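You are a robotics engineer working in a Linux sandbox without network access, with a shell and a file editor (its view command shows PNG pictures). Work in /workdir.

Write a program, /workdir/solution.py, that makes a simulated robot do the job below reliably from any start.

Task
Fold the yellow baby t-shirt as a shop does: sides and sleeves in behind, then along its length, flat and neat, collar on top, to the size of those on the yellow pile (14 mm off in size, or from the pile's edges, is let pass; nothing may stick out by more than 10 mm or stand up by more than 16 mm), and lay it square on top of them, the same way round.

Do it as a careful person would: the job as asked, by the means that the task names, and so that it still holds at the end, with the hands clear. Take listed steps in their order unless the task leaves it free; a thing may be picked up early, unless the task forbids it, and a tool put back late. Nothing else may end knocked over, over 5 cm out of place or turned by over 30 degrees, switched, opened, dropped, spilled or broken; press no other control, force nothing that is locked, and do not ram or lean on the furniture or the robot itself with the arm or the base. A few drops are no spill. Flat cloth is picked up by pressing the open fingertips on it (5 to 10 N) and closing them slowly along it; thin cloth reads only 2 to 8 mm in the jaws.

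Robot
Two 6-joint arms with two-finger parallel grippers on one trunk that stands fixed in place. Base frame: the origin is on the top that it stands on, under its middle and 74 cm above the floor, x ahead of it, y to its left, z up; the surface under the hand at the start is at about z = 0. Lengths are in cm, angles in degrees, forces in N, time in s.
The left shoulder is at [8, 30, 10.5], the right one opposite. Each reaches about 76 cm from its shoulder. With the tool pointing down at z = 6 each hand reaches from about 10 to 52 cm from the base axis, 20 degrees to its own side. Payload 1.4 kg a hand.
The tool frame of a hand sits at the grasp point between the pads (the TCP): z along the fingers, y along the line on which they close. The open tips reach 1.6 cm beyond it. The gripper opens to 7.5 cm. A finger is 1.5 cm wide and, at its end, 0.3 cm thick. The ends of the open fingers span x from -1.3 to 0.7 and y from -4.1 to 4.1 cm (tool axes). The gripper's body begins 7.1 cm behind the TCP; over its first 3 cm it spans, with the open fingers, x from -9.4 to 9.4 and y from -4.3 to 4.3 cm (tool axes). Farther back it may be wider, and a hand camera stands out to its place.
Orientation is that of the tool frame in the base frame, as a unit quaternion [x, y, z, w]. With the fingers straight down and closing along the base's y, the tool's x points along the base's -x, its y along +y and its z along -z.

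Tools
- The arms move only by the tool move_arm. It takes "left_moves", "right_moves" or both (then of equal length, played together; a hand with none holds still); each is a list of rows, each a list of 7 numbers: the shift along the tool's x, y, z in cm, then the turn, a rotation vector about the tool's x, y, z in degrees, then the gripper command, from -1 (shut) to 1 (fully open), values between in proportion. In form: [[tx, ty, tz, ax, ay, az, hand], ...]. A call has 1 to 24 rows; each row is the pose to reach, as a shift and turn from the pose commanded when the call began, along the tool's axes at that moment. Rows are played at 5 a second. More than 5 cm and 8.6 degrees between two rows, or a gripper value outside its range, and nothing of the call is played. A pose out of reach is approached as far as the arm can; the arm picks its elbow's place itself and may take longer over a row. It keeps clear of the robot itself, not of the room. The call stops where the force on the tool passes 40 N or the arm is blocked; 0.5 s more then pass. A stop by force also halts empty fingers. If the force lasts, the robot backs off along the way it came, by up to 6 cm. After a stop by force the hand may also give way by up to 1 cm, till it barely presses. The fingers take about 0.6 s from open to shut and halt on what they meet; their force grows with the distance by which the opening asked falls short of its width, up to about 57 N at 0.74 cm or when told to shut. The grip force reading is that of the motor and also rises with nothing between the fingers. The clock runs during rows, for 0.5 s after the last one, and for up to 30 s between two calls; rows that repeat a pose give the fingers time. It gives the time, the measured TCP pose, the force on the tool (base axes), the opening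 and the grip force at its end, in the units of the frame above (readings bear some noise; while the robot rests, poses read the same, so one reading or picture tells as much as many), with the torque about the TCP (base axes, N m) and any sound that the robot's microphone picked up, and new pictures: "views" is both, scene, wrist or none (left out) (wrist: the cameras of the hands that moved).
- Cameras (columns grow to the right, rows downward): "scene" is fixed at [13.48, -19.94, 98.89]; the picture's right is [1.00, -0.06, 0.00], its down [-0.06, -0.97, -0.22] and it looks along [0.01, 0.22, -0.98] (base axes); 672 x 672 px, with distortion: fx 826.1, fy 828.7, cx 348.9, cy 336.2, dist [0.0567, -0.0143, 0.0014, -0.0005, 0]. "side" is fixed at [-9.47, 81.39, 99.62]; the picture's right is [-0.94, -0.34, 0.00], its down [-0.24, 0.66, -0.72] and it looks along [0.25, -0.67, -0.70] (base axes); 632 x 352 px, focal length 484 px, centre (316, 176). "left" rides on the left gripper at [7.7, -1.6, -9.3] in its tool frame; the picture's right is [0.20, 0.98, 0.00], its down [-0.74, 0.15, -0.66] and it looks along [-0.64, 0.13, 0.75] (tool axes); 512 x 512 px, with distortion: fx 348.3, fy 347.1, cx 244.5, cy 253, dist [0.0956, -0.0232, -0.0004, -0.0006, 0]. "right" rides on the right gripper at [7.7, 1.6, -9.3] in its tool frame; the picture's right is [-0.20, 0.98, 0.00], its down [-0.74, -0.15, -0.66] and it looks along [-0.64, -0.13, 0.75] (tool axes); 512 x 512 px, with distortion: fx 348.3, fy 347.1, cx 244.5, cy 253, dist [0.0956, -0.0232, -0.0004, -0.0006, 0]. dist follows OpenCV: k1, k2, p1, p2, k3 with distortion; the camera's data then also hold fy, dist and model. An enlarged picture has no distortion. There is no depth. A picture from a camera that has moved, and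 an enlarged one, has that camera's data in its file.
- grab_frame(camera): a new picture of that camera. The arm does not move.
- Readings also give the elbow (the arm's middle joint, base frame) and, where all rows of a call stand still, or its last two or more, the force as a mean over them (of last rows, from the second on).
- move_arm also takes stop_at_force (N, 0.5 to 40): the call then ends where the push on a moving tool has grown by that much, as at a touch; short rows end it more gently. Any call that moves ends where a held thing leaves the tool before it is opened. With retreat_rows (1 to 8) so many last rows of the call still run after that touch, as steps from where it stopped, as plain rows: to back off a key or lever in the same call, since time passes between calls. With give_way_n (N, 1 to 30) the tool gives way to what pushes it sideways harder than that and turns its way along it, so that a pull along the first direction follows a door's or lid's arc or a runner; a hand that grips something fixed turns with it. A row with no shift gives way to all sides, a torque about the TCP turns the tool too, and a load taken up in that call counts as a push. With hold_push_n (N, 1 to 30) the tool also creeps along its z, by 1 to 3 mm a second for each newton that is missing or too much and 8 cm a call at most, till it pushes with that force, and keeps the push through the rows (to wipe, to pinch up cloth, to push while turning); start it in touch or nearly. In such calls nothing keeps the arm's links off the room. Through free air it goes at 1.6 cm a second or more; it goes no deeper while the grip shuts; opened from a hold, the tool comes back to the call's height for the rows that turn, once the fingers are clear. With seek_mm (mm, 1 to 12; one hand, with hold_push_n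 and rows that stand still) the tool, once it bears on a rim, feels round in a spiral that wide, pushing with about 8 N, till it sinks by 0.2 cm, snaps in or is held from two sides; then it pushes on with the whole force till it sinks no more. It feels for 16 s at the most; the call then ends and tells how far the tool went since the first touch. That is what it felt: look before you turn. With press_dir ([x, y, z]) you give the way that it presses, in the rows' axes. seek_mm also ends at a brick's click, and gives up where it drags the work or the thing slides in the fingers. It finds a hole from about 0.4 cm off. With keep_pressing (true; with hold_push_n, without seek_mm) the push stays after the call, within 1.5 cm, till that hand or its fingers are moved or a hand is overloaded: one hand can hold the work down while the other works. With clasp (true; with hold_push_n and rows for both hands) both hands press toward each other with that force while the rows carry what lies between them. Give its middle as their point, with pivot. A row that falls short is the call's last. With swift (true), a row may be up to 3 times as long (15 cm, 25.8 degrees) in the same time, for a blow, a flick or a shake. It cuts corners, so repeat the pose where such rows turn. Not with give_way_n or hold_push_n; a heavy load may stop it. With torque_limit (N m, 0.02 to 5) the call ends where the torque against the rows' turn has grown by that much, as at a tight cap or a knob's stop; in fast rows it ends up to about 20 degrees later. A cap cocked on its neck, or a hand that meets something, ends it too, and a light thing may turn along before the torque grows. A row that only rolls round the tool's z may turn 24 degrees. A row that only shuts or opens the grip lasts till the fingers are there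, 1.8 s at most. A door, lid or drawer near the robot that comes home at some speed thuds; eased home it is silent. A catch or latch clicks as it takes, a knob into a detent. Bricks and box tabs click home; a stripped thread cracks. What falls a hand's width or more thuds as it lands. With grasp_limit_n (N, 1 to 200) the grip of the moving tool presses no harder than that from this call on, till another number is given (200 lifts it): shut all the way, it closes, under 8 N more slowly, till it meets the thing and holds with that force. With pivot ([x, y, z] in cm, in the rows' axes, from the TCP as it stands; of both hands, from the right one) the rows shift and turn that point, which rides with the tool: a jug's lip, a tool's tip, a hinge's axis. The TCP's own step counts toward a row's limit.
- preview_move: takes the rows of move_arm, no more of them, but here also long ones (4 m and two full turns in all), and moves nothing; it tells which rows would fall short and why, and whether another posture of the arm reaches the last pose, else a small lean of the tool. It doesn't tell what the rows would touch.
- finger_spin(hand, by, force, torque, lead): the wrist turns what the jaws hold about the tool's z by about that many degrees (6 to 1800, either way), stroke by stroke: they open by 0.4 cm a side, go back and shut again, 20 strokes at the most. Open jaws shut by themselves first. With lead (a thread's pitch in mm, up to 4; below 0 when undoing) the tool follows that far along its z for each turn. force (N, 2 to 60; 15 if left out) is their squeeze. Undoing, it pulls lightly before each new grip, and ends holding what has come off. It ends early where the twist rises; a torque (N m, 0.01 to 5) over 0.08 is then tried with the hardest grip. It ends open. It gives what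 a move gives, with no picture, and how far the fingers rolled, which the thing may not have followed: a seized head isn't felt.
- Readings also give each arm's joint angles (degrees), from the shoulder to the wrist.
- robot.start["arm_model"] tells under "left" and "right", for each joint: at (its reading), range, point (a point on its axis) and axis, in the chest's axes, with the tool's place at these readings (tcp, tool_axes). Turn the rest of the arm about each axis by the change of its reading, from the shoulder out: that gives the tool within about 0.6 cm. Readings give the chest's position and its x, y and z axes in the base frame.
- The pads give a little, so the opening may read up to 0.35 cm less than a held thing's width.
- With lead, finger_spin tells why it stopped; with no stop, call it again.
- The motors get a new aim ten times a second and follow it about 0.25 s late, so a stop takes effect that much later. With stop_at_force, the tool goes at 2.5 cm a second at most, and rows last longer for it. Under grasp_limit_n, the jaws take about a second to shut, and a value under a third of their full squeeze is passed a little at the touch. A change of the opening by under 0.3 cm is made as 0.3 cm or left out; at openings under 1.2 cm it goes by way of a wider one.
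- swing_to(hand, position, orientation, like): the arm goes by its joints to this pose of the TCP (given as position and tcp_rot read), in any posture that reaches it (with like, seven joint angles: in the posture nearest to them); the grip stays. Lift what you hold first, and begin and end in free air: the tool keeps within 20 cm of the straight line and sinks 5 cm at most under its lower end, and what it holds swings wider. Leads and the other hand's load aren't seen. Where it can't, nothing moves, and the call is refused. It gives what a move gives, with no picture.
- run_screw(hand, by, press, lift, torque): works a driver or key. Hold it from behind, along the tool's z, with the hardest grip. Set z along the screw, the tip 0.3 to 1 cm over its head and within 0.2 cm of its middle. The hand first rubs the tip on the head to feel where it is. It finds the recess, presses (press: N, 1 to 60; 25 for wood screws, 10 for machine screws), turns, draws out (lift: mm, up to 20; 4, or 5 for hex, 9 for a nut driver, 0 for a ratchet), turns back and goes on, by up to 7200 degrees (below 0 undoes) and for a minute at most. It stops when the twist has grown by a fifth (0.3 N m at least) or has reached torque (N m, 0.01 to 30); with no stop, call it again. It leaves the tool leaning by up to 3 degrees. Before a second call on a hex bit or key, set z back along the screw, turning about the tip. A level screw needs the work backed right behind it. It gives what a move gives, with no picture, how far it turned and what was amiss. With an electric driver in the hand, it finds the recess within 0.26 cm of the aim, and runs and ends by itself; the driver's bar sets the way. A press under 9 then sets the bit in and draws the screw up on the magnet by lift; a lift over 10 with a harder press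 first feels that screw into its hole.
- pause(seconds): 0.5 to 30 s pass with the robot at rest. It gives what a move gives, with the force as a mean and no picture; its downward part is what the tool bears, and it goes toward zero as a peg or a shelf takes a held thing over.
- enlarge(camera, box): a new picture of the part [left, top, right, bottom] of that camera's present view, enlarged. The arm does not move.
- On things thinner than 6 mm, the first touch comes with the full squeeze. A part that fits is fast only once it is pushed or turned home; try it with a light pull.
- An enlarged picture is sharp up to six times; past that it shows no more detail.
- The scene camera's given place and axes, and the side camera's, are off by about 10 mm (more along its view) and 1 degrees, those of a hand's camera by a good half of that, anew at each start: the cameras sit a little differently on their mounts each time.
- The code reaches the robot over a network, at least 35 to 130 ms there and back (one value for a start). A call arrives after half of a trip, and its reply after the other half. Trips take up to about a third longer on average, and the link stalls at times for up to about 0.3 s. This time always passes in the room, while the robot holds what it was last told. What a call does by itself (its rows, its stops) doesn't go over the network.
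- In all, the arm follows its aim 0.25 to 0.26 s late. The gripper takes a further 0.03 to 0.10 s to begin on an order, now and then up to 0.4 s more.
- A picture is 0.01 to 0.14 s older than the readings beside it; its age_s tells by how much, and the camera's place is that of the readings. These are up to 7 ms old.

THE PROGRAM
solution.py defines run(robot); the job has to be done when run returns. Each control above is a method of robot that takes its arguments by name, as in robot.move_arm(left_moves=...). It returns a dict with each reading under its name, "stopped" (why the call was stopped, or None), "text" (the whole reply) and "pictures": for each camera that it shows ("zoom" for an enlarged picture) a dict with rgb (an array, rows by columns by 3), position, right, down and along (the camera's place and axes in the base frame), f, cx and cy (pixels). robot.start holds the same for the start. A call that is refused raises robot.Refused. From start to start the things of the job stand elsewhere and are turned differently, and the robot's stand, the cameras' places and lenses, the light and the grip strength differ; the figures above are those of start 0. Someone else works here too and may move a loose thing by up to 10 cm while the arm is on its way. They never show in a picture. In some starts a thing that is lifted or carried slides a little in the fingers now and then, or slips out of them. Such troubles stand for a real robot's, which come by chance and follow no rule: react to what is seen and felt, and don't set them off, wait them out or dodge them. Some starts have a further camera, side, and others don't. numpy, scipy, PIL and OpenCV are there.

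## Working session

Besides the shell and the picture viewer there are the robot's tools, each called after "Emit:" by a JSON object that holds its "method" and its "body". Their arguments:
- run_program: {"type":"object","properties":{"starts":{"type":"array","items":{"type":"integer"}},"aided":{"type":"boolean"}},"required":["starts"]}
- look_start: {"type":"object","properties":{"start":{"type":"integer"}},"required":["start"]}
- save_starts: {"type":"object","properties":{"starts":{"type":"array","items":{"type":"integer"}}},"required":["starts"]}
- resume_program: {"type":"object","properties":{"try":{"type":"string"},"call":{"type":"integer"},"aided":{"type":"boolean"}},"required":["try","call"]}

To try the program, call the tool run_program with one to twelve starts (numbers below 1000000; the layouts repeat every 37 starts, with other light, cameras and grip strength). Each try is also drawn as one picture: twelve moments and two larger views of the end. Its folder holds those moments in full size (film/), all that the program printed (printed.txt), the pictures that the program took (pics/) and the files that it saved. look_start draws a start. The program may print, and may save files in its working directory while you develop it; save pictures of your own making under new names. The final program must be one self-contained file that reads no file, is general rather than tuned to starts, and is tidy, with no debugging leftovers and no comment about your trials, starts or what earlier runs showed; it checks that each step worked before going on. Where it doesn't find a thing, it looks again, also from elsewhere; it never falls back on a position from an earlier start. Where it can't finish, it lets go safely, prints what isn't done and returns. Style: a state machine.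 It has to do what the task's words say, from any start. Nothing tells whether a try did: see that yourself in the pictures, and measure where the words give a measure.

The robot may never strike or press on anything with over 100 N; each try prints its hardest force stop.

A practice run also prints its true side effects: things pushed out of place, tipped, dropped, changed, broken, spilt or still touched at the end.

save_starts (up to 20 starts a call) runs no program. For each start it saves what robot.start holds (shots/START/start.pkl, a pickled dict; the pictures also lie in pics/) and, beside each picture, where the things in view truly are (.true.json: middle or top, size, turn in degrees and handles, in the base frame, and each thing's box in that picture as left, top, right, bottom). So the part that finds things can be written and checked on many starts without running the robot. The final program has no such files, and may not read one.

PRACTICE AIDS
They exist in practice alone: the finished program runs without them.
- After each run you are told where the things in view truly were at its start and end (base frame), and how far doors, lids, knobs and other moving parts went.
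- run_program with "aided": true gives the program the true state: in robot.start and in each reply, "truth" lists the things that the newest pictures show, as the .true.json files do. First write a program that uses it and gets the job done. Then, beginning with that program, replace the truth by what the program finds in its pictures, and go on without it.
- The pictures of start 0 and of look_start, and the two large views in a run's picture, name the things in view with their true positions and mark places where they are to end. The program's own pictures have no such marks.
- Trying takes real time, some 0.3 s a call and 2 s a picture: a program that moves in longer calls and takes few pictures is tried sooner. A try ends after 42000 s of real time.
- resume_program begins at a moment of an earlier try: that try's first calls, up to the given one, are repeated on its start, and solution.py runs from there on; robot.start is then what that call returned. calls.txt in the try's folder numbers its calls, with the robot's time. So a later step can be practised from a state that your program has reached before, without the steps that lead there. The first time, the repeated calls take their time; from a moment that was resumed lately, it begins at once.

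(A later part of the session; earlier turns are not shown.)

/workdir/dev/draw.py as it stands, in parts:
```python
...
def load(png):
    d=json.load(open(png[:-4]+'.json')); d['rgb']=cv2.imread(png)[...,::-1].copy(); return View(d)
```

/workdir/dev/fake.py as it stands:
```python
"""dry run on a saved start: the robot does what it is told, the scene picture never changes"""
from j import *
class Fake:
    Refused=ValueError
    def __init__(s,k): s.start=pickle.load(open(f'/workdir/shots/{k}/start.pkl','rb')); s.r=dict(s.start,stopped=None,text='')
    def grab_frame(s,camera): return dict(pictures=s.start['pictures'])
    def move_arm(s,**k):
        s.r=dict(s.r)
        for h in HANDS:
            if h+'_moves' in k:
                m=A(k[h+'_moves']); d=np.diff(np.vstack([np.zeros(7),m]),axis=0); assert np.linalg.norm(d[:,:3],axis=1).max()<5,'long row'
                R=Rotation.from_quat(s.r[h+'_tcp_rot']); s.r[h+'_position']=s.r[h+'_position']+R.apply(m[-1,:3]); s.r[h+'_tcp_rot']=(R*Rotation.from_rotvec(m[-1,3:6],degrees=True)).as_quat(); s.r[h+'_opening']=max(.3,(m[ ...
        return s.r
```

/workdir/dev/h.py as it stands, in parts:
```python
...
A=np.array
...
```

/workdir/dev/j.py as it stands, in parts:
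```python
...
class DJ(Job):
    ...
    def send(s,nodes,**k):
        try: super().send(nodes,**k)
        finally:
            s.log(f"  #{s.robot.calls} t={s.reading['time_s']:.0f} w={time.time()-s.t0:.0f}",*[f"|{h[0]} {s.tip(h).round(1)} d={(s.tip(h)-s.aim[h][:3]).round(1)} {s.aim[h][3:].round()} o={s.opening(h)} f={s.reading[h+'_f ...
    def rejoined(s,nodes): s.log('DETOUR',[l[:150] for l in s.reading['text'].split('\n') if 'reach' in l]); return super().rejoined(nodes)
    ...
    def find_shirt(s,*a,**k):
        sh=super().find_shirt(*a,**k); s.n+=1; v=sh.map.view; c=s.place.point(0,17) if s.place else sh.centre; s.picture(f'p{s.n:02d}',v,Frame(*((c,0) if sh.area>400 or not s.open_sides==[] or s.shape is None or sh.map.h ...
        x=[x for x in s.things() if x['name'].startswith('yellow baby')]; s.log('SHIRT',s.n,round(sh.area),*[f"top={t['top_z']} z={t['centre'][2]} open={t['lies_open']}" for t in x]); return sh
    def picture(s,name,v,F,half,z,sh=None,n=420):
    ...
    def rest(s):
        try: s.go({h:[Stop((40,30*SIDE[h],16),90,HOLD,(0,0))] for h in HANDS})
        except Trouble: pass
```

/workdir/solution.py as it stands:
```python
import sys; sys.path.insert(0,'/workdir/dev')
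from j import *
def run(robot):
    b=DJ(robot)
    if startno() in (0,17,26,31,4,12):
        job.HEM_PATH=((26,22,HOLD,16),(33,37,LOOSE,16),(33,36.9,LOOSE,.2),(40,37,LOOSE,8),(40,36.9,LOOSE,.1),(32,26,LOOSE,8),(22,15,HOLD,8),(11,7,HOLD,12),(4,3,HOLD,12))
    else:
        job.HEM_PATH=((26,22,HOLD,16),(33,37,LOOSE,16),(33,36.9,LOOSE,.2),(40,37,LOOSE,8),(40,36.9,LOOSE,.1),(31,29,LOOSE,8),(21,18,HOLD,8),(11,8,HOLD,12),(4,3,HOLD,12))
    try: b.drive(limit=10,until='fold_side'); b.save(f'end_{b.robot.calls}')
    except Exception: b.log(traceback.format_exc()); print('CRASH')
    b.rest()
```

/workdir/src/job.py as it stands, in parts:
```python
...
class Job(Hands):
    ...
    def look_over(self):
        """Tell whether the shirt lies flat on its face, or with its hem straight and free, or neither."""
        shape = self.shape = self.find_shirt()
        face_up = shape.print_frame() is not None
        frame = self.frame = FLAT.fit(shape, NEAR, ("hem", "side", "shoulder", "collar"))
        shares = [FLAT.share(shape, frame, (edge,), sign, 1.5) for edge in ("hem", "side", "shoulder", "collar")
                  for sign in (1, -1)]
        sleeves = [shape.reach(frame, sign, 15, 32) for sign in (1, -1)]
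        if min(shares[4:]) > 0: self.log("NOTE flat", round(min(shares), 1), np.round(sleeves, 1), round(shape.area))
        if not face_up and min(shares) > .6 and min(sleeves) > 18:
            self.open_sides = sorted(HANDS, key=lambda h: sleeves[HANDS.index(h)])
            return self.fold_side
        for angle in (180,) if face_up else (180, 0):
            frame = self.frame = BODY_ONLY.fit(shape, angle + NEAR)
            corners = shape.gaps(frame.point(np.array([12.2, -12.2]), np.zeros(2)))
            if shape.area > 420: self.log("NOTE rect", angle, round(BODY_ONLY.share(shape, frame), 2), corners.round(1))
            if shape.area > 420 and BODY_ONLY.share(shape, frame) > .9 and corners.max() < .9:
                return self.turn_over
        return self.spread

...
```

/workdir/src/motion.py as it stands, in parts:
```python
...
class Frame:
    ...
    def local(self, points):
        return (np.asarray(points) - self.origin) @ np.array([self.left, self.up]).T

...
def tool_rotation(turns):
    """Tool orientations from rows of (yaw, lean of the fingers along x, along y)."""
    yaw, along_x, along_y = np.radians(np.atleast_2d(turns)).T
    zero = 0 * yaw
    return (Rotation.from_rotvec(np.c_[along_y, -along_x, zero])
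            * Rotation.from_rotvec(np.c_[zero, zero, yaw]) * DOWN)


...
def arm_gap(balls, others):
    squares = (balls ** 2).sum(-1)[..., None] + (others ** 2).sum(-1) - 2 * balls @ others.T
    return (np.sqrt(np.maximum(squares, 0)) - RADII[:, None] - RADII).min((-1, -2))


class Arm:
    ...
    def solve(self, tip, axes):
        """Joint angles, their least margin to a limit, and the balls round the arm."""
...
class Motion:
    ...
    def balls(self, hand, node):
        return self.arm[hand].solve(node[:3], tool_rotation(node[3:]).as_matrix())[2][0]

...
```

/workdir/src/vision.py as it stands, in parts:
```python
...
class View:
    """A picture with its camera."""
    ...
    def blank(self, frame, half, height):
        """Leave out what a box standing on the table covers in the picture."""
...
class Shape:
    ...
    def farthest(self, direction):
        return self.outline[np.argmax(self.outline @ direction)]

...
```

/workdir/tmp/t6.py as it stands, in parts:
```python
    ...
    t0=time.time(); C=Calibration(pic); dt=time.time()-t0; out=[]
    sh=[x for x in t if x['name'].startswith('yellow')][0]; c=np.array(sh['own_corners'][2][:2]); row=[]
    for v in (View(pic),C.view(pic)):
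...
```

View /workdir/tmp/a.jpg

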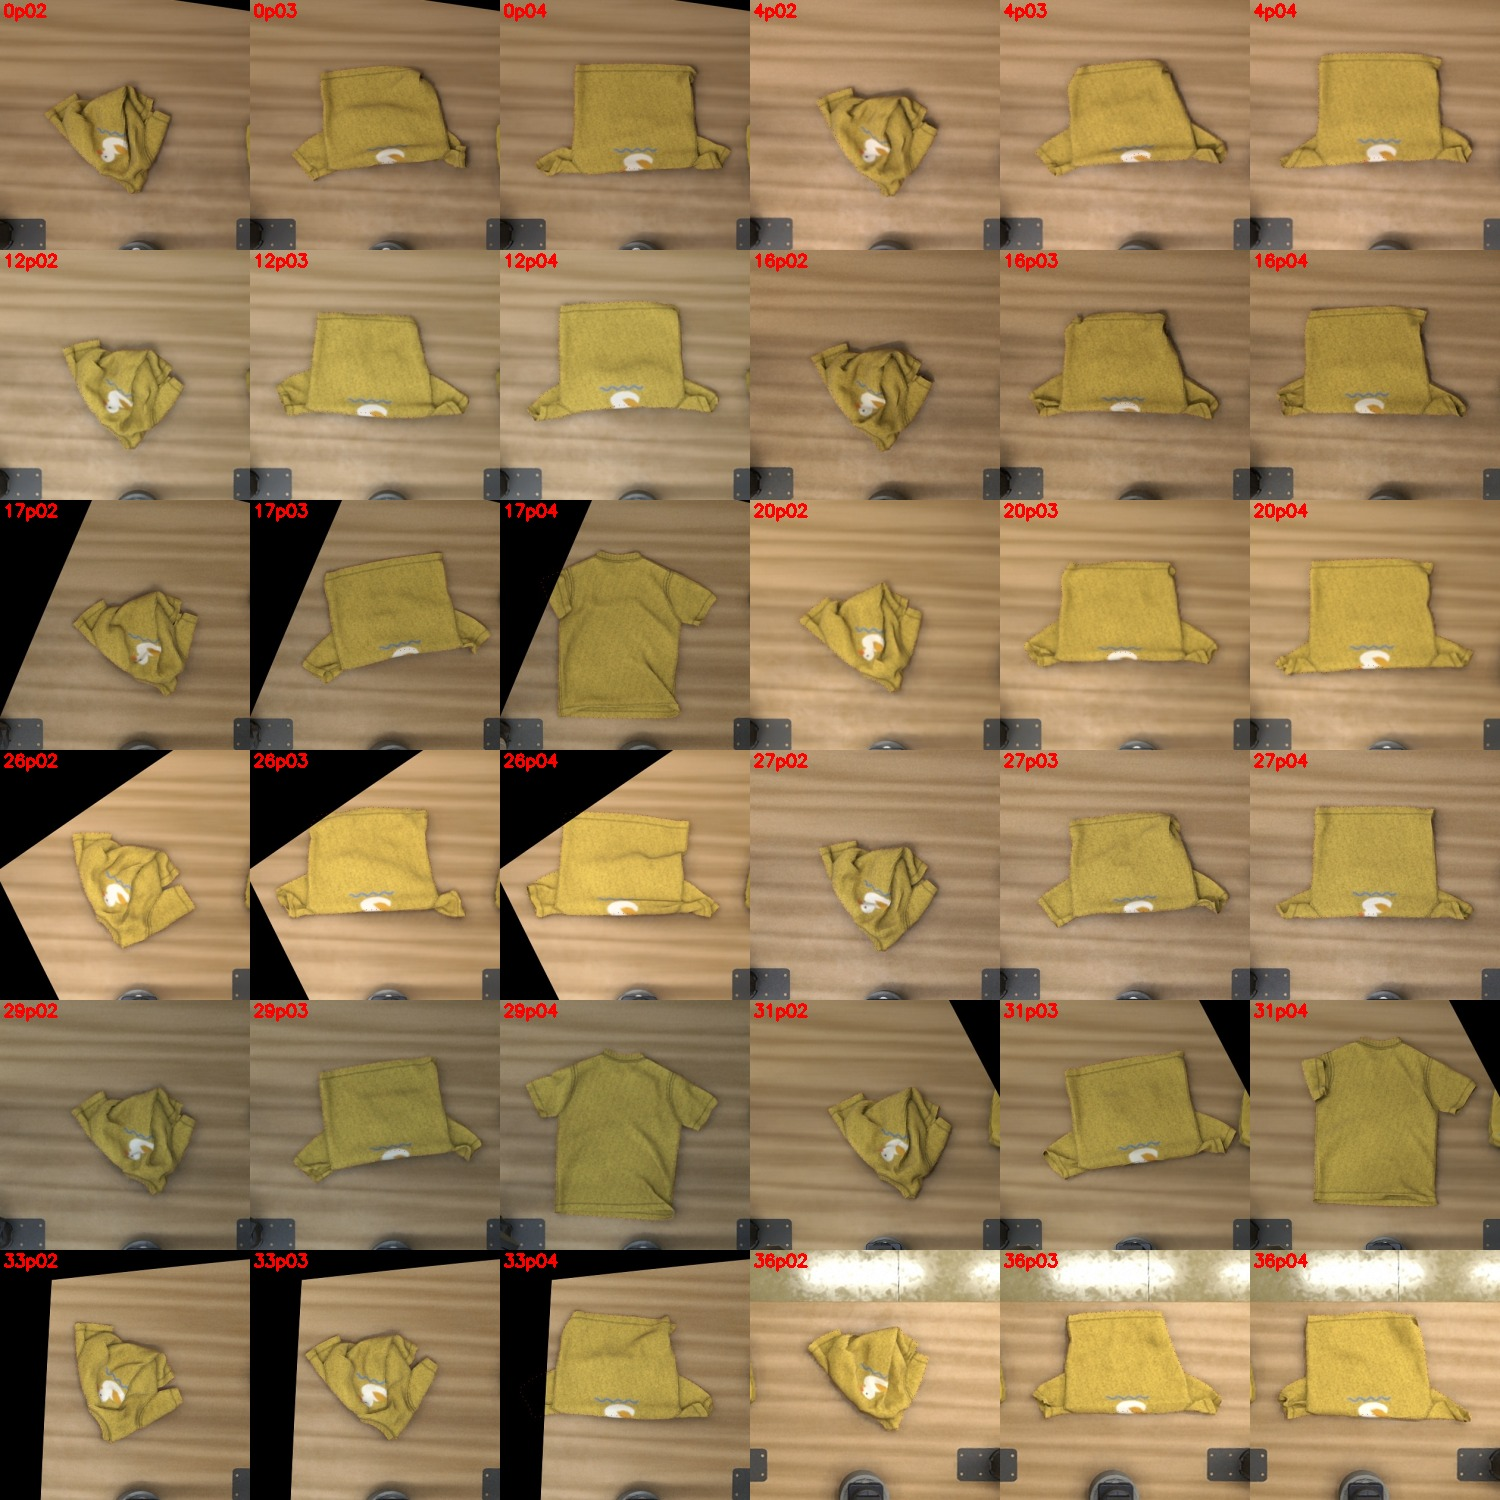

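```bash
cd /workdir && awk '/STATE turn_over call 37/{f=1} f' runs/082_start31/log.txt | head -14 | cut -c1-200; awk '/STATE turn_over/{f=1} f' runs/082_start26/log.txt | head -24 | cut -c1-230; grep -h "^  #" runs/082_start{0,4,20,27}/log.txt | grep -v "o=0\.\|o=7" | awk -F'f=' '{print $2+0, $3+0}' | sort -n | tail -8 | tr '\n' ';'
```

```text
STATE turn_over call 37
  plan cost=42 clash=-0.9
  #38 t=97 w=1056 |l [12.8 14.   2.3] d=[ 0.1 -0.   0.1] [-92.   0.   0.] o=3.97 f=0.8 |r [12.1 -8.8  2.2] d=[ 0.1 -0.   0. ] [88.  0. 24.] o=3.97 f=2.8
REG left [0.8 0.9] 1.0
OFFSET left [-0.75 -0.91]
REG right [0. 0.] 0
OFFSET right [0. 0.]
  #40 t=99 w=1065 |l [12.1 13.   0.4] d=[ 0.1 -0.1  1.2] [-92.   0.   0.] o=3.94 f=13.4 |r [12.  -9.4  1.3] d=[ 0.1 -0.6  2.1] [103.  -8.  24.] o=3.9 f=30.9
  #41 t=100 w=1074 |l [13.1 13.1  0.3] d=[0.1 0.  1.1] [-92.   0.   0.] o=0.26 f=13.0 |r [13.9 -8.8  1.2] d=[ 1. -0.  2.] [103.  -8.  24.] o=0.0 f=22.5
  #42 t=101 w=1086 |r [12.2 -9.5  1.3] d=[-0.8 -0.7  2.1] [103.  -8.  24.] o=3.9 f=28.2
  #43 t=102 w=1095 |r [12.1 -9.3  2. ] d=[-0.2 -0.5 -0.2] [103.  -8.  24.] o=4.0 f=-2.5
  #44 t=103 w=1106 |r [12.5 -8.9  1.4] d=[-0.2 -0.2  2.3] [103.  -8.  24.] o=3.94 f=26.2
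  #45 t=104 w=1116 |r [14.3 -8.3  1.3] d=[0.6 0.5 2.2] [103.  -8.  24.] o=0.0 f=21.1
  #46 t=105 w=1125 |r [12.6 -9.   1.4] d=[-1.1 -0.2  2.3] [103.  -8.  24.] o=3.9 f=24.7
STATE turn_over call 33
  plan cost=18 clash=-1.3
  #35 t=101 w=1181 |l [42.  13.6  2. ] d=[-0.1  0.1 -0.2] [-95.   0.   0.] o=4.0 f=0.1 |r [40.2 -9.4  2.1] d=[-0.  -0.2 -0.1] [85.  0.  8.] o=4.02 f=1.1
REG left [0.5 1.5] 1.0
OFFSET left [-0.45 -1.52]
REG right [0.3 1.8] 0.93
OFFSET right [0. 0.]
  #37 t=102 w=1189 |l [41.8 11.9  0.3] d=[ 0.1 -0.   1.1] [-95.   0.   0.] o=4.0 f=7.3 |r [40.5 -9.   0.1] d=[ 0.2 -0.   0.9] [85.  0.  8.] o=4.02 f=5.6
  #38 t=103 w=1198 |l [41.3 12.   0.4] d=[ 0.5 -0.1  1.2] [-95.   0.   0.] o=0.16 f=5.8 |r [40.1 -8.9  0.1] d=[0.8 0.  0.9] [85.  0.  8.] o=0.16 f=5.6
PINCH calls 1 ('l', 0.16) ('r', 0.16)
DETOUR ['left hand out of reach, approached as far as the arm can: row 2 (row 2: the arm would meet the other arm; short by 1.9 cm and 0.0 degrees)']
DETOUR ['left hand out of reach, approached as far as the arm can: row 4 (row 4: the arm would meet the other arm; short by 2.1 cm and 1.0 degrees)']
DETOUR ['left hand out of reach, approached as far as the arm can: row 1 (row 1: the arm would meet the other arm; short by 1.0 cm and 0.0 degrees)']
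  #44 t=118 w=1274 |l [23.5 13.2  7.9] d=[0. 0. 0.] [-90.   1.  -2.] o=0.16 f=0.4 |r [20.9 -9.6  5.9] d=[0. 0. 0.] [90. -5.  9.] o=0.16 f=-0.5
TROUBLE a pose is out of reach
  #45 t=119 w=1279 |l [23.5 13.3  7.9] d=[-0.   0.1 -0. ] [-90.   1.  -2.] o=3.97 f=0.7 |r [20.7 -9.7  5.8] d=[-0.1 -0.1 -0.1] [90. -5.  9.] o=4.05 f=-0.1
  plan cost=3 clash=-1.8
  #46 t=122 w=1288 |l [39.7 30.2 16.1] d=[-0.3  0.2  0.1] [-0. 14. -0.] o=3.97 f=-4.2 |r [ 39.5 -30.5  15.7] d=[-0.5 -0.5 -0.3] [ 0. 14. -0.] o=4.05 f=-0.5
8 11.3;8.7 10.1;8.7 7.8;8.9 5.5;10.2 12;10.3 9.5;10.8 12.7;12.3 9.9;
```

```bash
cd /workdir && grep -h REG runs/08[02]_*/log.txt | awk '{k=$2" "($NF==0?"zero":($NF>.8?"ok":"poor")); c[k]++} END{for(k in c) print k,c[k]}'; ls runs/082_start31/pics | grep png | tail -12 | tr '\n' ' '; cat > tmp/r1.py <<'E'
import sys,json,glob; sys.path.insert(0,'/workdir/dev')
from j import *
def pic(f):
    d=json.load(open(f[:-4]+'.json')); d['rgb']=cv2.imread(f)[...,::-1].copy(); return d
d=pickle.load(open('runs/082_start31/turn_over_37.pkl','rb')); T=[]
for f in sorted(glob.glob('runs/082_start31/pics/*_right.png'))[-3:]:
    v=View(pic(f)); a=v.labels.copy(); v.blank(d['pile'],PILE_HALF+1.5,6.5)
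    pal=np.array([[0,0,0],[60,90,140],[0,220,220],[255,0,0],[128,128,128]],np.uint8)
    T.append(np.hstack([v.rgb[...,::-1],pal[a],pal[v.labels]]))
cv2.imwrite('tmp/a.jpg',cv2.resize(np.vstack(T),None,fx=.5,fy=.5))
E
python3 tmp/r1.py
```

```text
left poor 2
right poor 17
left ok 90
left zero 3
right zero 21
right ok 57
019_scene.png 020_left.png 020_right.png 022_scene.png 032_scene.png 035_left.png 035_right.png 036_scene.png 048_scene.png 049_left.png 049_right.png 051_scene.png 
```

View /workdir/tmp/a.jpg

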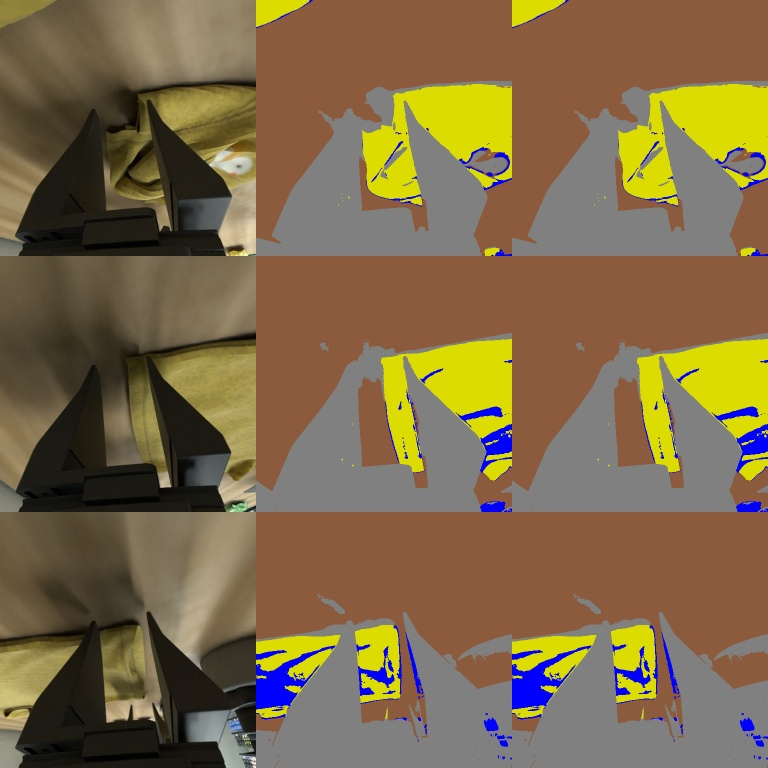

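```bash
cd /workdir && cat > tmp/r2.py <<'E'
import sys,json,glob,re; sys.path.insert(0,'/workdir/dev')
from j import *
for f in sorted(glob.glob('runs/080_*/turn_over_*.pkl')+glob.glob('runs/080_*/fold_side_*.pkl')):
    d=pickle.load(open(f,'rb')); t=d['truth']; t=t['things'] if isinstance(t,dict) else t
    x=[x for x in t if x['name'].startswith('yellow baby')]
    if not x or ('fold_side' in f and len(d['open_sides'])<2): continue
    C=np.array(x[0]['own_corners']); sh,F=d['shape'],d['frame']; o=[]
    C=C[:2][np.argsort(-C[:2,1])] if 'turn' in f else C[2:][np.argsort(-C[2:,1])]
    for c in C:
        s=np.sign(F.local(c[:2])[0]); p=sh.farthest(s*F.left-F.up*('turn' in f)); o.append((c[:2]-p).round(1).tolist())
    log=open(f.rsplit('/',1)[0]+'/log.txt').read(); m=log[log.index('call '+f.split('_')[-1][:-4]+'\n'):]; m=m[:m.index('PINCH') if 'PINCH' in m else 400]
    print(f[14:-4].ljust(20),'true-scene',o,'wrist',[(a[0],[-float(v) for v in b.split()],c) for a,b,c in re.findall(r'REG (\w+) \[(.*)\] (.*)',m)])
E
python3 tmp/r2.py
```

```text
0/turn_over_23       true-scene [[-1.3, -3.4], [-2.2, -1.2]] wrist [('l', [0.2, -0.3], '1.0'), ('r', [-0.7, 0.4], '0.32')]
17/fold_side_34      true-scene [[2.4, -4.4], [0.5, 3.4]] wrist [('l', [0.6, 0.1], '1.0')]
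17/turn_over_22      true-scene [[-0.9, -0.9], [-2.2, -0.9]] wrist [('l', [-0.0, 0.2], '1.0'), ('r', [-2.2, 1.1], '0.49')]
20/turn_over_33      true-scene [[-0.7, -0.2], [-0.0, -0.3]] wrist [('l', [-0.4, -0.3], '1.0'), ('r', [-0.0, -0.0], '0')]
20/turn_over_47      true-scene [[-0.3, 0.7], [3.0, 0.7]] wrist []
20/turn_over_50      true-scene [[0.5, 1.0], [3.1, 0.6]] wrist []
23/fold_side_29      true-scene [[1.1, -0.8], [1.1, 0.3]] wrist [('l', [0.3, -0.5], '1.0')]
23/turn_over_18      true-scene [[0.1, 0.1], [0.2, -0.5]] wrist [('l', [-0.0, -0.0], '0'), ('r', [0.2, -0.3], '1.0')]
26/fold_side_35      true-scene [[0.7, -1.7], [0.5, 4.0]] wrist [('r', [-0.1, -0.6], '1.0')]
26/turn_over_22      true-scene [[-1.5, -1.5], [-1.3, -0.6]] wrist [('l', [-0.2, -1.4], '1.0'), ('r', [-0.8, 0.8], '0.33')]
27/turn_over_21      true-scene [[-0.8, -0.3], [-2.3, -0.7]] wrist [('l', [0.1, 0.4], '1.0'), ('r', [-0.8, 2.4], '0.3')]
28/fold_side_32      true-scene [[1.2, -0.6], [0.8, 0.4]] wrist [('l', [-0.2, -0.6], '1.0')]
28/turn_over_21      true-scene [[-0.1, 0.1], [0.3, -0.5]] wrist [('l', [-0.0, -0.0], '0'), ('r', [0.8, 0.0], '1.0')]
31/fold_side_36      true-scene [[0.3, -3.6], [1.1, 2.5]] wrist [('l', [0.0, -0.7], '1.0')]
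31/turn_over_25      true-scene [[-1.0, -0.4], [-0.1, -0.3]] wrist [('l', [-0.3, -1.0], '1.0'), ('r', [-0.0, -0.0], '0')]
33/turn_over_22      true-scene [[-2.1, -0.2], [-2.9, 0.1]] wrist [('l', [-0.8, -0.7], '1.0'), ('r', [-2.5, -1.2], '0.31')]
36/turn_over_21      true-scene [[0.2, 0.1], [-4.0, 0.9]] wrist [('l', [-0.0, -0.0], '0'), ('r', [0.2, -0.2], '0.55')]
```

```bash
cd /workdir && grep -l preview_move runs/*/solution.py dev/*.py tmp/*.py | head; f=$(grep -l preview_move runs/*/solution.py | tail -1); cat $f | head -40; python3 -c "
import pickle
d=pickle.load(open('tmp/probe.pkl','rb')); print(type(d),len(d),d[0] if isinstance(d,list) else d.keys())" | cut -c1-600
```

```text
runs/003_start0/solution.py
runs/007_start26/solution.py
runs/007_start33/solution.py
runs/009_start26/solution.py
runs/009_start33/solution.py
import sys; sys.path.insert(0,'/workdir/dev')
from steps import *
def run(robot):
    b=Bot(robot); rng=np.random.default_rng(b.start); out=[]
    h='left' if b.start==26 else 'right'; o=OTHER[h]
    b.go({h:W([26,SIDE[h]*40,14],0)})
    def sample(h,p):
        yaw=b.arm[h].radial(p)+rng.uniform(-110,110); tilt=rng.normal(0,16,2)*(rng.random()<.7)
        L,u=b.arm[h].lean_needed(p[None],A([yaw]),tilt[None])
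        if np.isnan(L[0]): return
        R=rotation(yaw,tilt+L[0]*u[0])[0]
        if b.arm[h].solve(p[None],R.as_matrix()[None])[1].min()<2: return
        return yaw,tilt,R
    p0,R0=b.cmd[h]; t0=time.time()
    while time.time()-t0<540:
        q=A([rng.uniform(17,42),rng.uniform(-12,12),rng.uniform(10,15)]); s=sample(o,q)
        if s is None: continue
        b.go({o:W(q,s[0],s[1])})
        for i in range(40):
            p=q+np.r_[heading(rng.uniform(-120,120)+90*SIDE[h])*rng.uniform(8,28),rng.normal(0,3)]
            if p[0]<10 or p[0]>50: continue
            s=sample(h,p)
            if s is None: continue
            R=s[2]
            r=robot.preview_move(**{h+'_moves':[[*map(float,R0.inv().apply(p-p0)),*map(float,(R0.inv()*R).as_rotvec(degrees=True)),1]]})
            out.append(({h:(p,R.as_matrix()),o:(b.pose(o)[0],b.pose(o)[1].as_matrix())},r['text']))
    pickle.dump((b.arm,out),open('probe.pkl','wb'))Traceback (most recent call last):
  File "<string>", line 3, in <module>
    d=pickle.load(open('tmp/probe.pkl','rb')); print(type(d),len(d),d[0] if isinstance(d,list) else d.keys())
                                                                                                    ^^^^^^
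AttributeError: 'tuple' object has no attribute 'keys'
```

```bash
cd /workdir && cat > solution.py <<'E'
import sys; sys.path.insert(0,'/workdir/dev')
from j import *
def run(robot):
    b=DJ(robot)
    def test(N,op):
        mv={}
        for h in HANDS:
            back=tool_rotation(b.aim[h][3:])[0].inv(); n=np.linspace(b.aim[h],N[h],5)[1:]; R=tool_rotation(n[:,3:])
            mv[h+'_moves']=np.c_[back.apply(n[:,:3]-R.apply(TIP)-b.aim[h][:3])+TIP,(back*R).as_rotvec(degrees=True),np.full(4,op/3.75-1)].tolist()
        return robot.preview_move(**mv)['text']
    for x in (42,32,22,14):
        for yl,yr in((-90,90),(-90,-90),(90,90),(0,0),(-45,45),(45,-45),(-45,-45),(90,-90)):
            N=lambda g:{h:A([x,g*SIDE[h],8,y,0,0.]) for h,y in zip(HANDS,(yl,yr))}
            if min(b.arm[h].solve(N(g)[h][:3],tool_rotation(N(g)[h][3:]).as_matrix())[1][0] for h in HANDS for g in(6,16))<1: continue
            try: b.send(b.rejoined({h:N(16)[h][None] for h in HANDS}),opening=0)
            except Trouble as e: b.log('NOTE skip',x,yl,yr); continue
            lo,hi=4,16
            for _ in range(6):
                g=(lo+hi)/2; t=test(N(g),0)
                if 'other arm' in t or 'short by' in t: lo=g; why=t
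                else: hi=g
            gs=np.arange(4,16,.1); m=[arm_gap(b.balls('left',N(g)['left'])[None],b.balls('right',N(g)['right']))[0] for g in gs]
            b.log('NOTE',x,yl,yr,'robot',round(hi,1),'model',round(gs[np.argmax(A(m)>.5)],1),'arm' if 'other arm' in why else 'else')
    b.rest()
E
```

```text
(no output)
```

Emit:
{"method": "run_program", "body": {"starts": [26]}}

```text
start 26: the program crashed; ended at 3 s after 7 calls; force stops 0; side effects: none; picture: runs/083_start26/film.png
truly, at the start (base frame, cm): yellow baby t-shirt middle [17.4, -3.2, 1.7], its own corners (two of the hem, then the upper outer ends) [[19.2, 0.7, 0.2], [15.7, -1.6, 0.2], [23.7, -11.2, 0.2], [9.8, -3.4, 1.2]], the middle of its top edge [16.2, 5.4, 0.3], 34% lying open; folded baby t-shirt middle [27.4, -26.9, 5.0], turned -111.0 degrees; folded baby t-shirt middle [27.3, -28.5, 3.0], turned -110.0 degrees; folded baby t-shirt middle [28.0, -28.0, 1.0], turned -112.0 degrees
truly, at the end (base frame, cm): yellow baby t-shirt middle [17.4, -3.2, 1.7], its own corners (two of the hem, then the upper outer ends) [[19.2, 0.7, 0.2], [15.7, -1.6, 0.2], [23.7, -11.2, 0.2], [9.8, -3.4, 1.2]], the middle of its top edge [16.2, 5.4, 0.3], 34% lying open; folded baby t-shirt middle [27.4, -26.9, 5.0], turned -111.0 degrees; folded baby t-shirt middle [27.3, -28.5, 3.0], turned -110.0 degrees; folded baby t-shirt middle [28.0, -28.0, 1.0], turned -112.0 degrees
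Traceback (most recent call last):
  File "solution.py", line 23, in run
    b.log('NOTE',x,yl,yr,'robot',round(hi,1),'model',round(gs[np.argmax(A(m)>.5)],1),'arm' if 'other arm' in why else 'else')
                                                                                                             ^^^
UnboundLocalError: cannot access local variable 'why' where it is not associated with a value
```

```bash
cd /workdir && grep NOTE runs/083*/log.txt | cut -c6- | tr '\n' ';'
```

```text
(no output)
```

```bash
cd /workdir && python3 - <<'E'
s=open('solution.py').read()
s=s.replace("for h in HANDS:\n            back","for h in ('left',):\n            back")
s=s.replace("A([x,g*SIDE[h],8,y,0,0.])","A([x,2*g-9 if h=='left' else -9,8,y,0,0.])").replace("lo,hi=4,16","lo,hi,why=4,16,''").replace("in(6,16)","in(7,14)").replace("N(16)","N(14)").replace("4,16,''","4,14,''")
open('solution.py','w').write(s)
E
```

```text
(no output)
```

Emit:
{"method": "run_program", "body": {"starts": [26]}}

```text
start 26: the program ran to its end; ended at 62 s after 113 calls; force stops 0; side effects: none; picture: runs/084_start26/film.png
truly, at the start (base frame, cm): yellow baby t-shirt middle [17.4, -3.2, 1.7], its own corners (two of the hem, then the upper outer ends) [[19.2, 0.7, 0.2], [15.7, -1.6, 0.2], [23.7, -11.2, 0.2], [9.8, -3.4, 1.2]], the middle of its top edge [16.2, 5.4, 0.3], 34% lying open; folded baby t-shirt middle [27.4, -26.9, 5.0], turned -111.0 degrees; folded baby t-shirt middle [27.3, -28.5, 3.0], turned -110.0 degrees; folded baby t-shirt middle [28.0, -28.0, 1.0], turned -112.0 degrees
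truly, at the end (base frame, cm): yellow baby t-shirt middle [17.4, -3.2, 1.7], its own corners (two of the hem, then the upper outer ends) [[19.2, 0.7, 0.2], [15.7, -1.6, 0.2], [23.7, -11.2, 0.2], [9.8, -3.4, 1.2]], the middle of its top edge [16.2, 5.4, 0.3], 34% lying open; folded baby t-shirt middle [27.4, -26.9, 5.0], turned -111.0 degrees; folded baby t-shirt middle [27.3, -28.5, 3.0], turned -110.0 degrees; folded baby t-shirt middle [28.0, -28.0, 1.0], turned -112.0 degrees
```

```bash
cd /workdir && grep NOTE runs/084*/log.txt | cut -c6- | tr '\n' ';'
```

```text
42 45 -45 robot 5.4 model 4.6 else;32 -90 90 robot 12.3 model 12.5 arm;32 0 0 robot 7.8 model 7.8 arm;32 -45 45 robot 10.9 model 11.0 arm;32 45 -45 robot 4.5 model 4.8 arm;32 -45 -45 robot 7.4 model 7.9 arm;22 -90 90 robot 13.1 model 13.4 arm;22 0 0 robot 8.7 model 8.6 arm;22 -45 45 robot 11.7 model 11.8 arm;22 45 -45 robot 5.2 model 9.3 arm;22 -45 -45 robot 8.4 model 8.7 arm;14 -90 90 robot 13.8 model 14.2 arm;14 0 0 robot 9.3 model 9.4 arm;14 -45 45 robot 12.4 model 12.6 arm;14 45 -45 robot 6.2 model 9.3 arm;14 -45 -45 robot 9.3 model 9.5 arm;
```

```bash
cd /workdir && ls -d runs/074*; cat runs/074_start0/solution.py | head -40; grep -h variant runs/074*/printed.txt; grep -n "def carry2" -A28 dev/e.py | cut -c1-260
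```

```text
runs/074_start0
import sys; sys.path.insert(0,'/workdir/dev')
from g import *
@safe
def run(robot):
    b=B(robot,'060_start0/s5'); F=b.mem['F']; k=variant(); handcal(b); b.mem['z']=.8; widths(b,F,scene(b,F))
    K=collar2(b,F,look=lambda:b.sideview('m',at(F.point(0,14),6),16),**k); b.mem['z']=1.8; snap(b,'b',K,14,0); b.sideview('s',at(K.origin,1),13); widths(b,K,scene(b,K,0),(-7,-3,0,3,6)); b.save('s6')
variant first="right",rise=.6,u=1.5,splay=55
92:def carry2(b,K,G,u,z0=6,op=5,bite=2.8,z=-1.,w=(8.15,8.15),stay=.5,lift=None,back=None,tilt=15,dry=False,look=None,rel=3.5,taut=0,name='g',zr=1.6):
93-    """K, G: frames at the packet's middle; u: where along the sides to grip"""
94-    S=u+8.9; lift=S*.9+1.5 if lift is None else lift; back=S*.6 if back is None else back; turn=wrap(G.angle-K.angle); tr={}; Hd=(2,1,1); W={}
95-    for h in HANDS:
96-        s=K.side(h); e=w[int(s<0)]; v=-s*K.left; j=bearing(v); g=K.point(s*(e-bite+op/2),u); c=e-bite+op/2*(1-stay); W[h]=v
97-        Q=lambda a,z:at(G.point(s*(c+taut),a),z0+z); L=-s*G.left*tilt; M=V.Frame((K.origin+G.origin)/2,K.angle+turn/2)
98-        tr[h]=[Stop(at(g,9),j),Stop(at(g,3.8),j,TOUCH,speed=14),Stop(at(g,z),j,TOUCH,speed=9),Stop(at(K.point(s*c,u-back*.2),4),j,Hd,v*tilt*.5,speed=10),Stop(at(K.point(s*(c+taut),u-back*.7),lift+2),j,Hd,v*tilt,speed=12),
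99-            Stop(at(M.point(s*(c+taut),u-back),z0+lift+1),j+turn/2,LOOSE,-s*M.left*tilt,speed=14),Stop(Q(u-back,lift+1),j+turn,LOOSE,L,speed=14),Stop(Q(u-back,lift),j+turn,LOOSE,L,speed=3),Stop(Q(u-back*.7,lift*.65+.35*zr),j+turn,Hd,L,speed=8),Stop(Q(u-back
100-            Stop(Q(u,zr+5)+np.r_[s*G.left*2,0],j+turn,HOLD,L)]
101-    plan=b.plan(tr)
102-    if dry: return plan
103-    b.tag='down'; b.play(plan,2,opening=op); b.tag='close'; b.shift({h:np.r_[W[h]*op/2*stay,0] for h in HANDS},rows=2,opening=0,over=2); b.log('PINCH',*[b.opening(h) for h in HANDS]); b.tag='carry'
104-    b.play(plan,5)
105-    if look: look()
106-    b.play(plan,10); b.release(rel); b.play(plan)
107-
108-def nearest(sh,p): return sh.outline[np.argmin(np.linalg.norm(sh.outline-p,axis=1))]
109-def hems(b,F,c=8.3,u=1.8,**k):
110-    sh=scene(b,F); L=F.local(sh.outline); mv={}
111-    for h in HANDS:
112-        s=F.side(h); corner=sh.farthest(s*F.left-1.3*F.up); m=(np.abs(np.linalg.norm(sh.outline-corner,axis=1)-u)<.3)&(L[:,1]>F.local(corner)[1]+.7); g=sh.outline[m].mean(0) if m.any() else corner
113-        mv[h]=dict(g=g,v=-s*F.left,t=F.point(s*(2*c-12.5),u)); b.log('hem',h,F.local(g).round(1))
114-    flip2(b,mv,sh,name='h',**{**dict(hk=1.,tilt=0),**k}); away(b)
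115-def sleeve(b,F,h,c=8.5,d=3,up=0,dj=0,bias=0,**k):
116-    s=F.side(h); sh=scene(b,F); p=sh.farthest(s*F.left); L=F.local(sh.outline); b.log('cuff',h,F.local(p).round(1))
117-    m=(np.abs(np.linalg.norm(sh.outline-p,axis=1)-abs(d))<.3)&(np.sign(d)*(L[:,1]-F.local(p)[1])>0); g=sh.outline[m].mean(0) if d else p
118-    flip2(b,{h:dict(g=g,v=-s*F.left,t=mirror(F,g,s*c)+up*F.up,dj=s*dj,bias=bias*F.up)},sh,name='c',**{**dict(bite=2.,op=4),**k}); away(b,[h])
119-
120-def collarover(b,F,ang=0,w=6.6,splay=12,dj=None,L=17.9,inn=0,**k):
```

```bash
cd /workdir && tail -5 runs/060_start0/solution.py | cut -c1-400; grep -n "def dab\|def press\|def iron" -A7 dev/*.py | grep -v "^dev/j.py" | cut -c1-330 | head -30; grep -h "truth" runs/060_start0/log.txt runs/074_start0/log.txt | cut -c1-120
```

```text
    b=Dev(robot,'016_start0/s2'); F=fitflat(b); k=dict(d=0,up=2.2,bias=-3.3,hk=1.08,c=9.2)
    sleeve(b,F,'left',**k); snap(b,'a',F,20); widths(b,F,scene(b,F)); sleeve(b,F,'right',zr=1.6,**k)
    snap(b,'b',F,20); widths(b,F,scene(b,F)); b.save('s4')
    dabs(b,'left',[F.point(.5+s*7,u) for s,us in((-1,(19,24,29)),(1,(29,24,19))) for u in us]+[F.point(0,u) for u in(22,27)],0,op=2.6,up=4,z=0); away(b,['left'])
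    snap(b,'c',F,20); widths(b,F,scene(b,F)); b.save('s5')
dev/p.py:296:def dabs(b,h,spots,jaws,op=2.6,z=-.5,z0=0,up=3.5,speed=14):
dev/p.py-297-    path=[Stop(at(spots[0],9+z0),jaws)]
dev/p.py-298-    for p in spots: path+=[Stop(at(p,z0+up),jaws,HOLD),Stop(at(p,z0+z),jaws,HOLD,speed=speed),Stop(at(p,z0+z-.05),jaws,HOLD,speed=1),Stop(at(p,z0+up),jaws,HOLD)]
dev/p.py-299-    b.tag='dab'; b.go({h:path},opening=op)
dev/p.py-300-
dev/p.py-301-def calib(b): return b.mem['cal'] if 'cal' in b.mem else np.r_[b.mem.get('off',np.zeros(2)),0,0,0,0]
dev/p.py-302-def handcal(b):
dev/p.py-303-    pic=b.robot.grab_frame(camera='scene')['pictures']['scene']; C=V.Calibration(pic); v=V.View(pic).moved(np.r_[b.mem['off'],0,0,0,0])
fit [45.20199041  5.98040742] 180.01389174468918 truth [47.1   5.95] 179.73555981837995 share 1.0 0.123095548
   truth a 2.8 [[-5.4, 0.3], [12.0, 0.3], [19.4, 25.9], [2.2, 27.8], [-0.6, 33.0]] {'centre': [29.5, 4.1, 0.5], 'lies_op
   truth b 4.1 [[-5.3, 0.4], [5.5, -0.1], [-2.3, 26.1], [3.1, 27.7], [0.7, 33.1]] {'centre': [29.5, 5.6, 0.8], 'lies_ope
   truth c 3.2 [[-5.6, 0.8], [5.1, 0.0], [-2.7, 25.1], [3.0, 27.9], [0.5, 33.1]] {'centre': [29.4, 5.7, 0.7], 'lies_open
   truth b 4.6 [[5.2, 8.7], [-5.3, 7.9], [-0.1, -4.8], [-0.2, -1.2], [-1.7, 5.7]] {'centre': [38.2, 5.9, 1.5], 'lies_ope
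```

```bash
cd /workdir && grep -h "SHIRT [6-9]\|SHIRT 1[0-9]" runs/080_start{23,28,31,26}/log.txt | tr '\n' ';'; mkdir -p tmp/dry; cd tmp/dry; cat > ../r3.py <<'E'
import sys; sys.path.insert(0,'/workdir/dev')
from fake import *
b=DJ(Fake(28))
for x in (22,28,34,38,42):
  for y0 in (0,5):
    o=[]
    for s in (0,10,20,30):
        gs=np.arange(3,16,.1); N=lambda g,h:A([x,y0+g*SIDE[h],0,s*SIDE[h],0,0.])
        m=[arm_gap(b.balls('left',N(g,'left'))[None],b.balls('right',N(g,'right')))[0] for g in gs]; o.append(round(gs[np.argmax(A(m)>.5)],1))
    print(x,y0,[float(v) for v in o])
E
python3 ../r3.py
```

```text
SHIRT 6 527 top=3.0 z=0.8 open=0.56;SHIRT 7 277 top=5.5 z=1.6 open=0.3;SHIRT 8 284 top=5.0 z=1.2 open=0.31;SHIRT 9 287 top=5.0 z=1.2 open=0.32;SHIRT 6 521 top=3.2 z=0.8 open=0.55;SHIRT 7 273 top=4.8 z=1.5 open=0.3;SHIRT 8 278 top=4.6 z=1.2 open=0.31;SHIRT 9 279 top=4.5 z=1.2 open=0.31;SHIRT 6 505 top=2.9 z=0.8 open=0.53;SHIRT 7 303 top=4.6 z=1.4 open=0.32;SHIRT 8 316 top=3.7 z=1.1 open=0.33;SHIRT 9 321 top=3.3 z=1.1 open=0.35;SHIRT 10 313 top=3.4 z=1.1 open=0.35;SHIRT 11 312 top=3.5 z=1.1 open=0.35;SHIRT 6 538 top=4.1 z=0.9 open=0.56;SHIRT 7 323 top=5.7 z=1.7 open=0.34;SHIRT 8 333 top=4.7 z=1.3 open=0.35;SHIRT 9 328 top=4.8 z=1.3 open=0.35;SHIRT 10 326 top=4.9 z=1.2 open=0.35;22 0 [8.6, 7.9, 7.2, 7.8]
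22 5 [8.5, 7.8, 7.1, 7.8]
28 0 [8.1, 7.4, 6.6, 7.8]
28 5 [8.0, 7.3, 6.6, 7.8]
34 0 [7.7, 6.9, 6.6, 7.8]
34 5 [7.6, 6.9, 6.6, 7.8]
38 0 [7.5, 6.7, 6.6, 7.8]
38 5 [7.4, 6.7, 6.6, 7.8]
42 0 [7.2, 6.5, 6.6, 7.8]
42 5 [7.2, 6.4, 6.6, 7.8]
```

Emit:
{"method": "look_start", "body": {"start": 20}}

```text
time_s: 0.0
left_position: [39.76, 29.66, 11.2]
left_tcp_rot: [-0.001, 1.0, -0.003, -0.009]
left_force: [-0.2, 0.3, -0.9]
left_moment: [0.0, -0.04, -0.03]
left_opening: 7.5
left_gripper_force: 0.0
left_joint angles: [0.4, 25.6, 0.0, 76.3, 79.2, 89.7, 0.4]
left_elbow: [19.4, 29.9, 34.29]
right_position: [39.8, -29.71, 11.9]
right_tcp_rot: [0.001, 1.0, 0.002, -0.016]
right_force: [-0.2, 0.2, 0.5]
right_moment: [0.0, 0.02, 0.01]
right_opening: 7.5
right_gripper_force: 0.1
right_joint angles: [0.4, 26.5, 0.0, 73.5, 81.8, 89.8, 0.5]
right_elbow: [19.81, -29.9, 34.09]
chest position: [-0.0, 0.01, 10.5]
chest axes: [[1.0, 0.0, 0.0], [0.0, 1.0, 0.0], [0.0, 0.0, 1.0]]
pictures: runs/085_start20/pics/000_scene.png, runs/085_start20/pics/000_right.png, runs/085_start20/pics/000_left.png, runs/085_start20/pics/000_side.png
```

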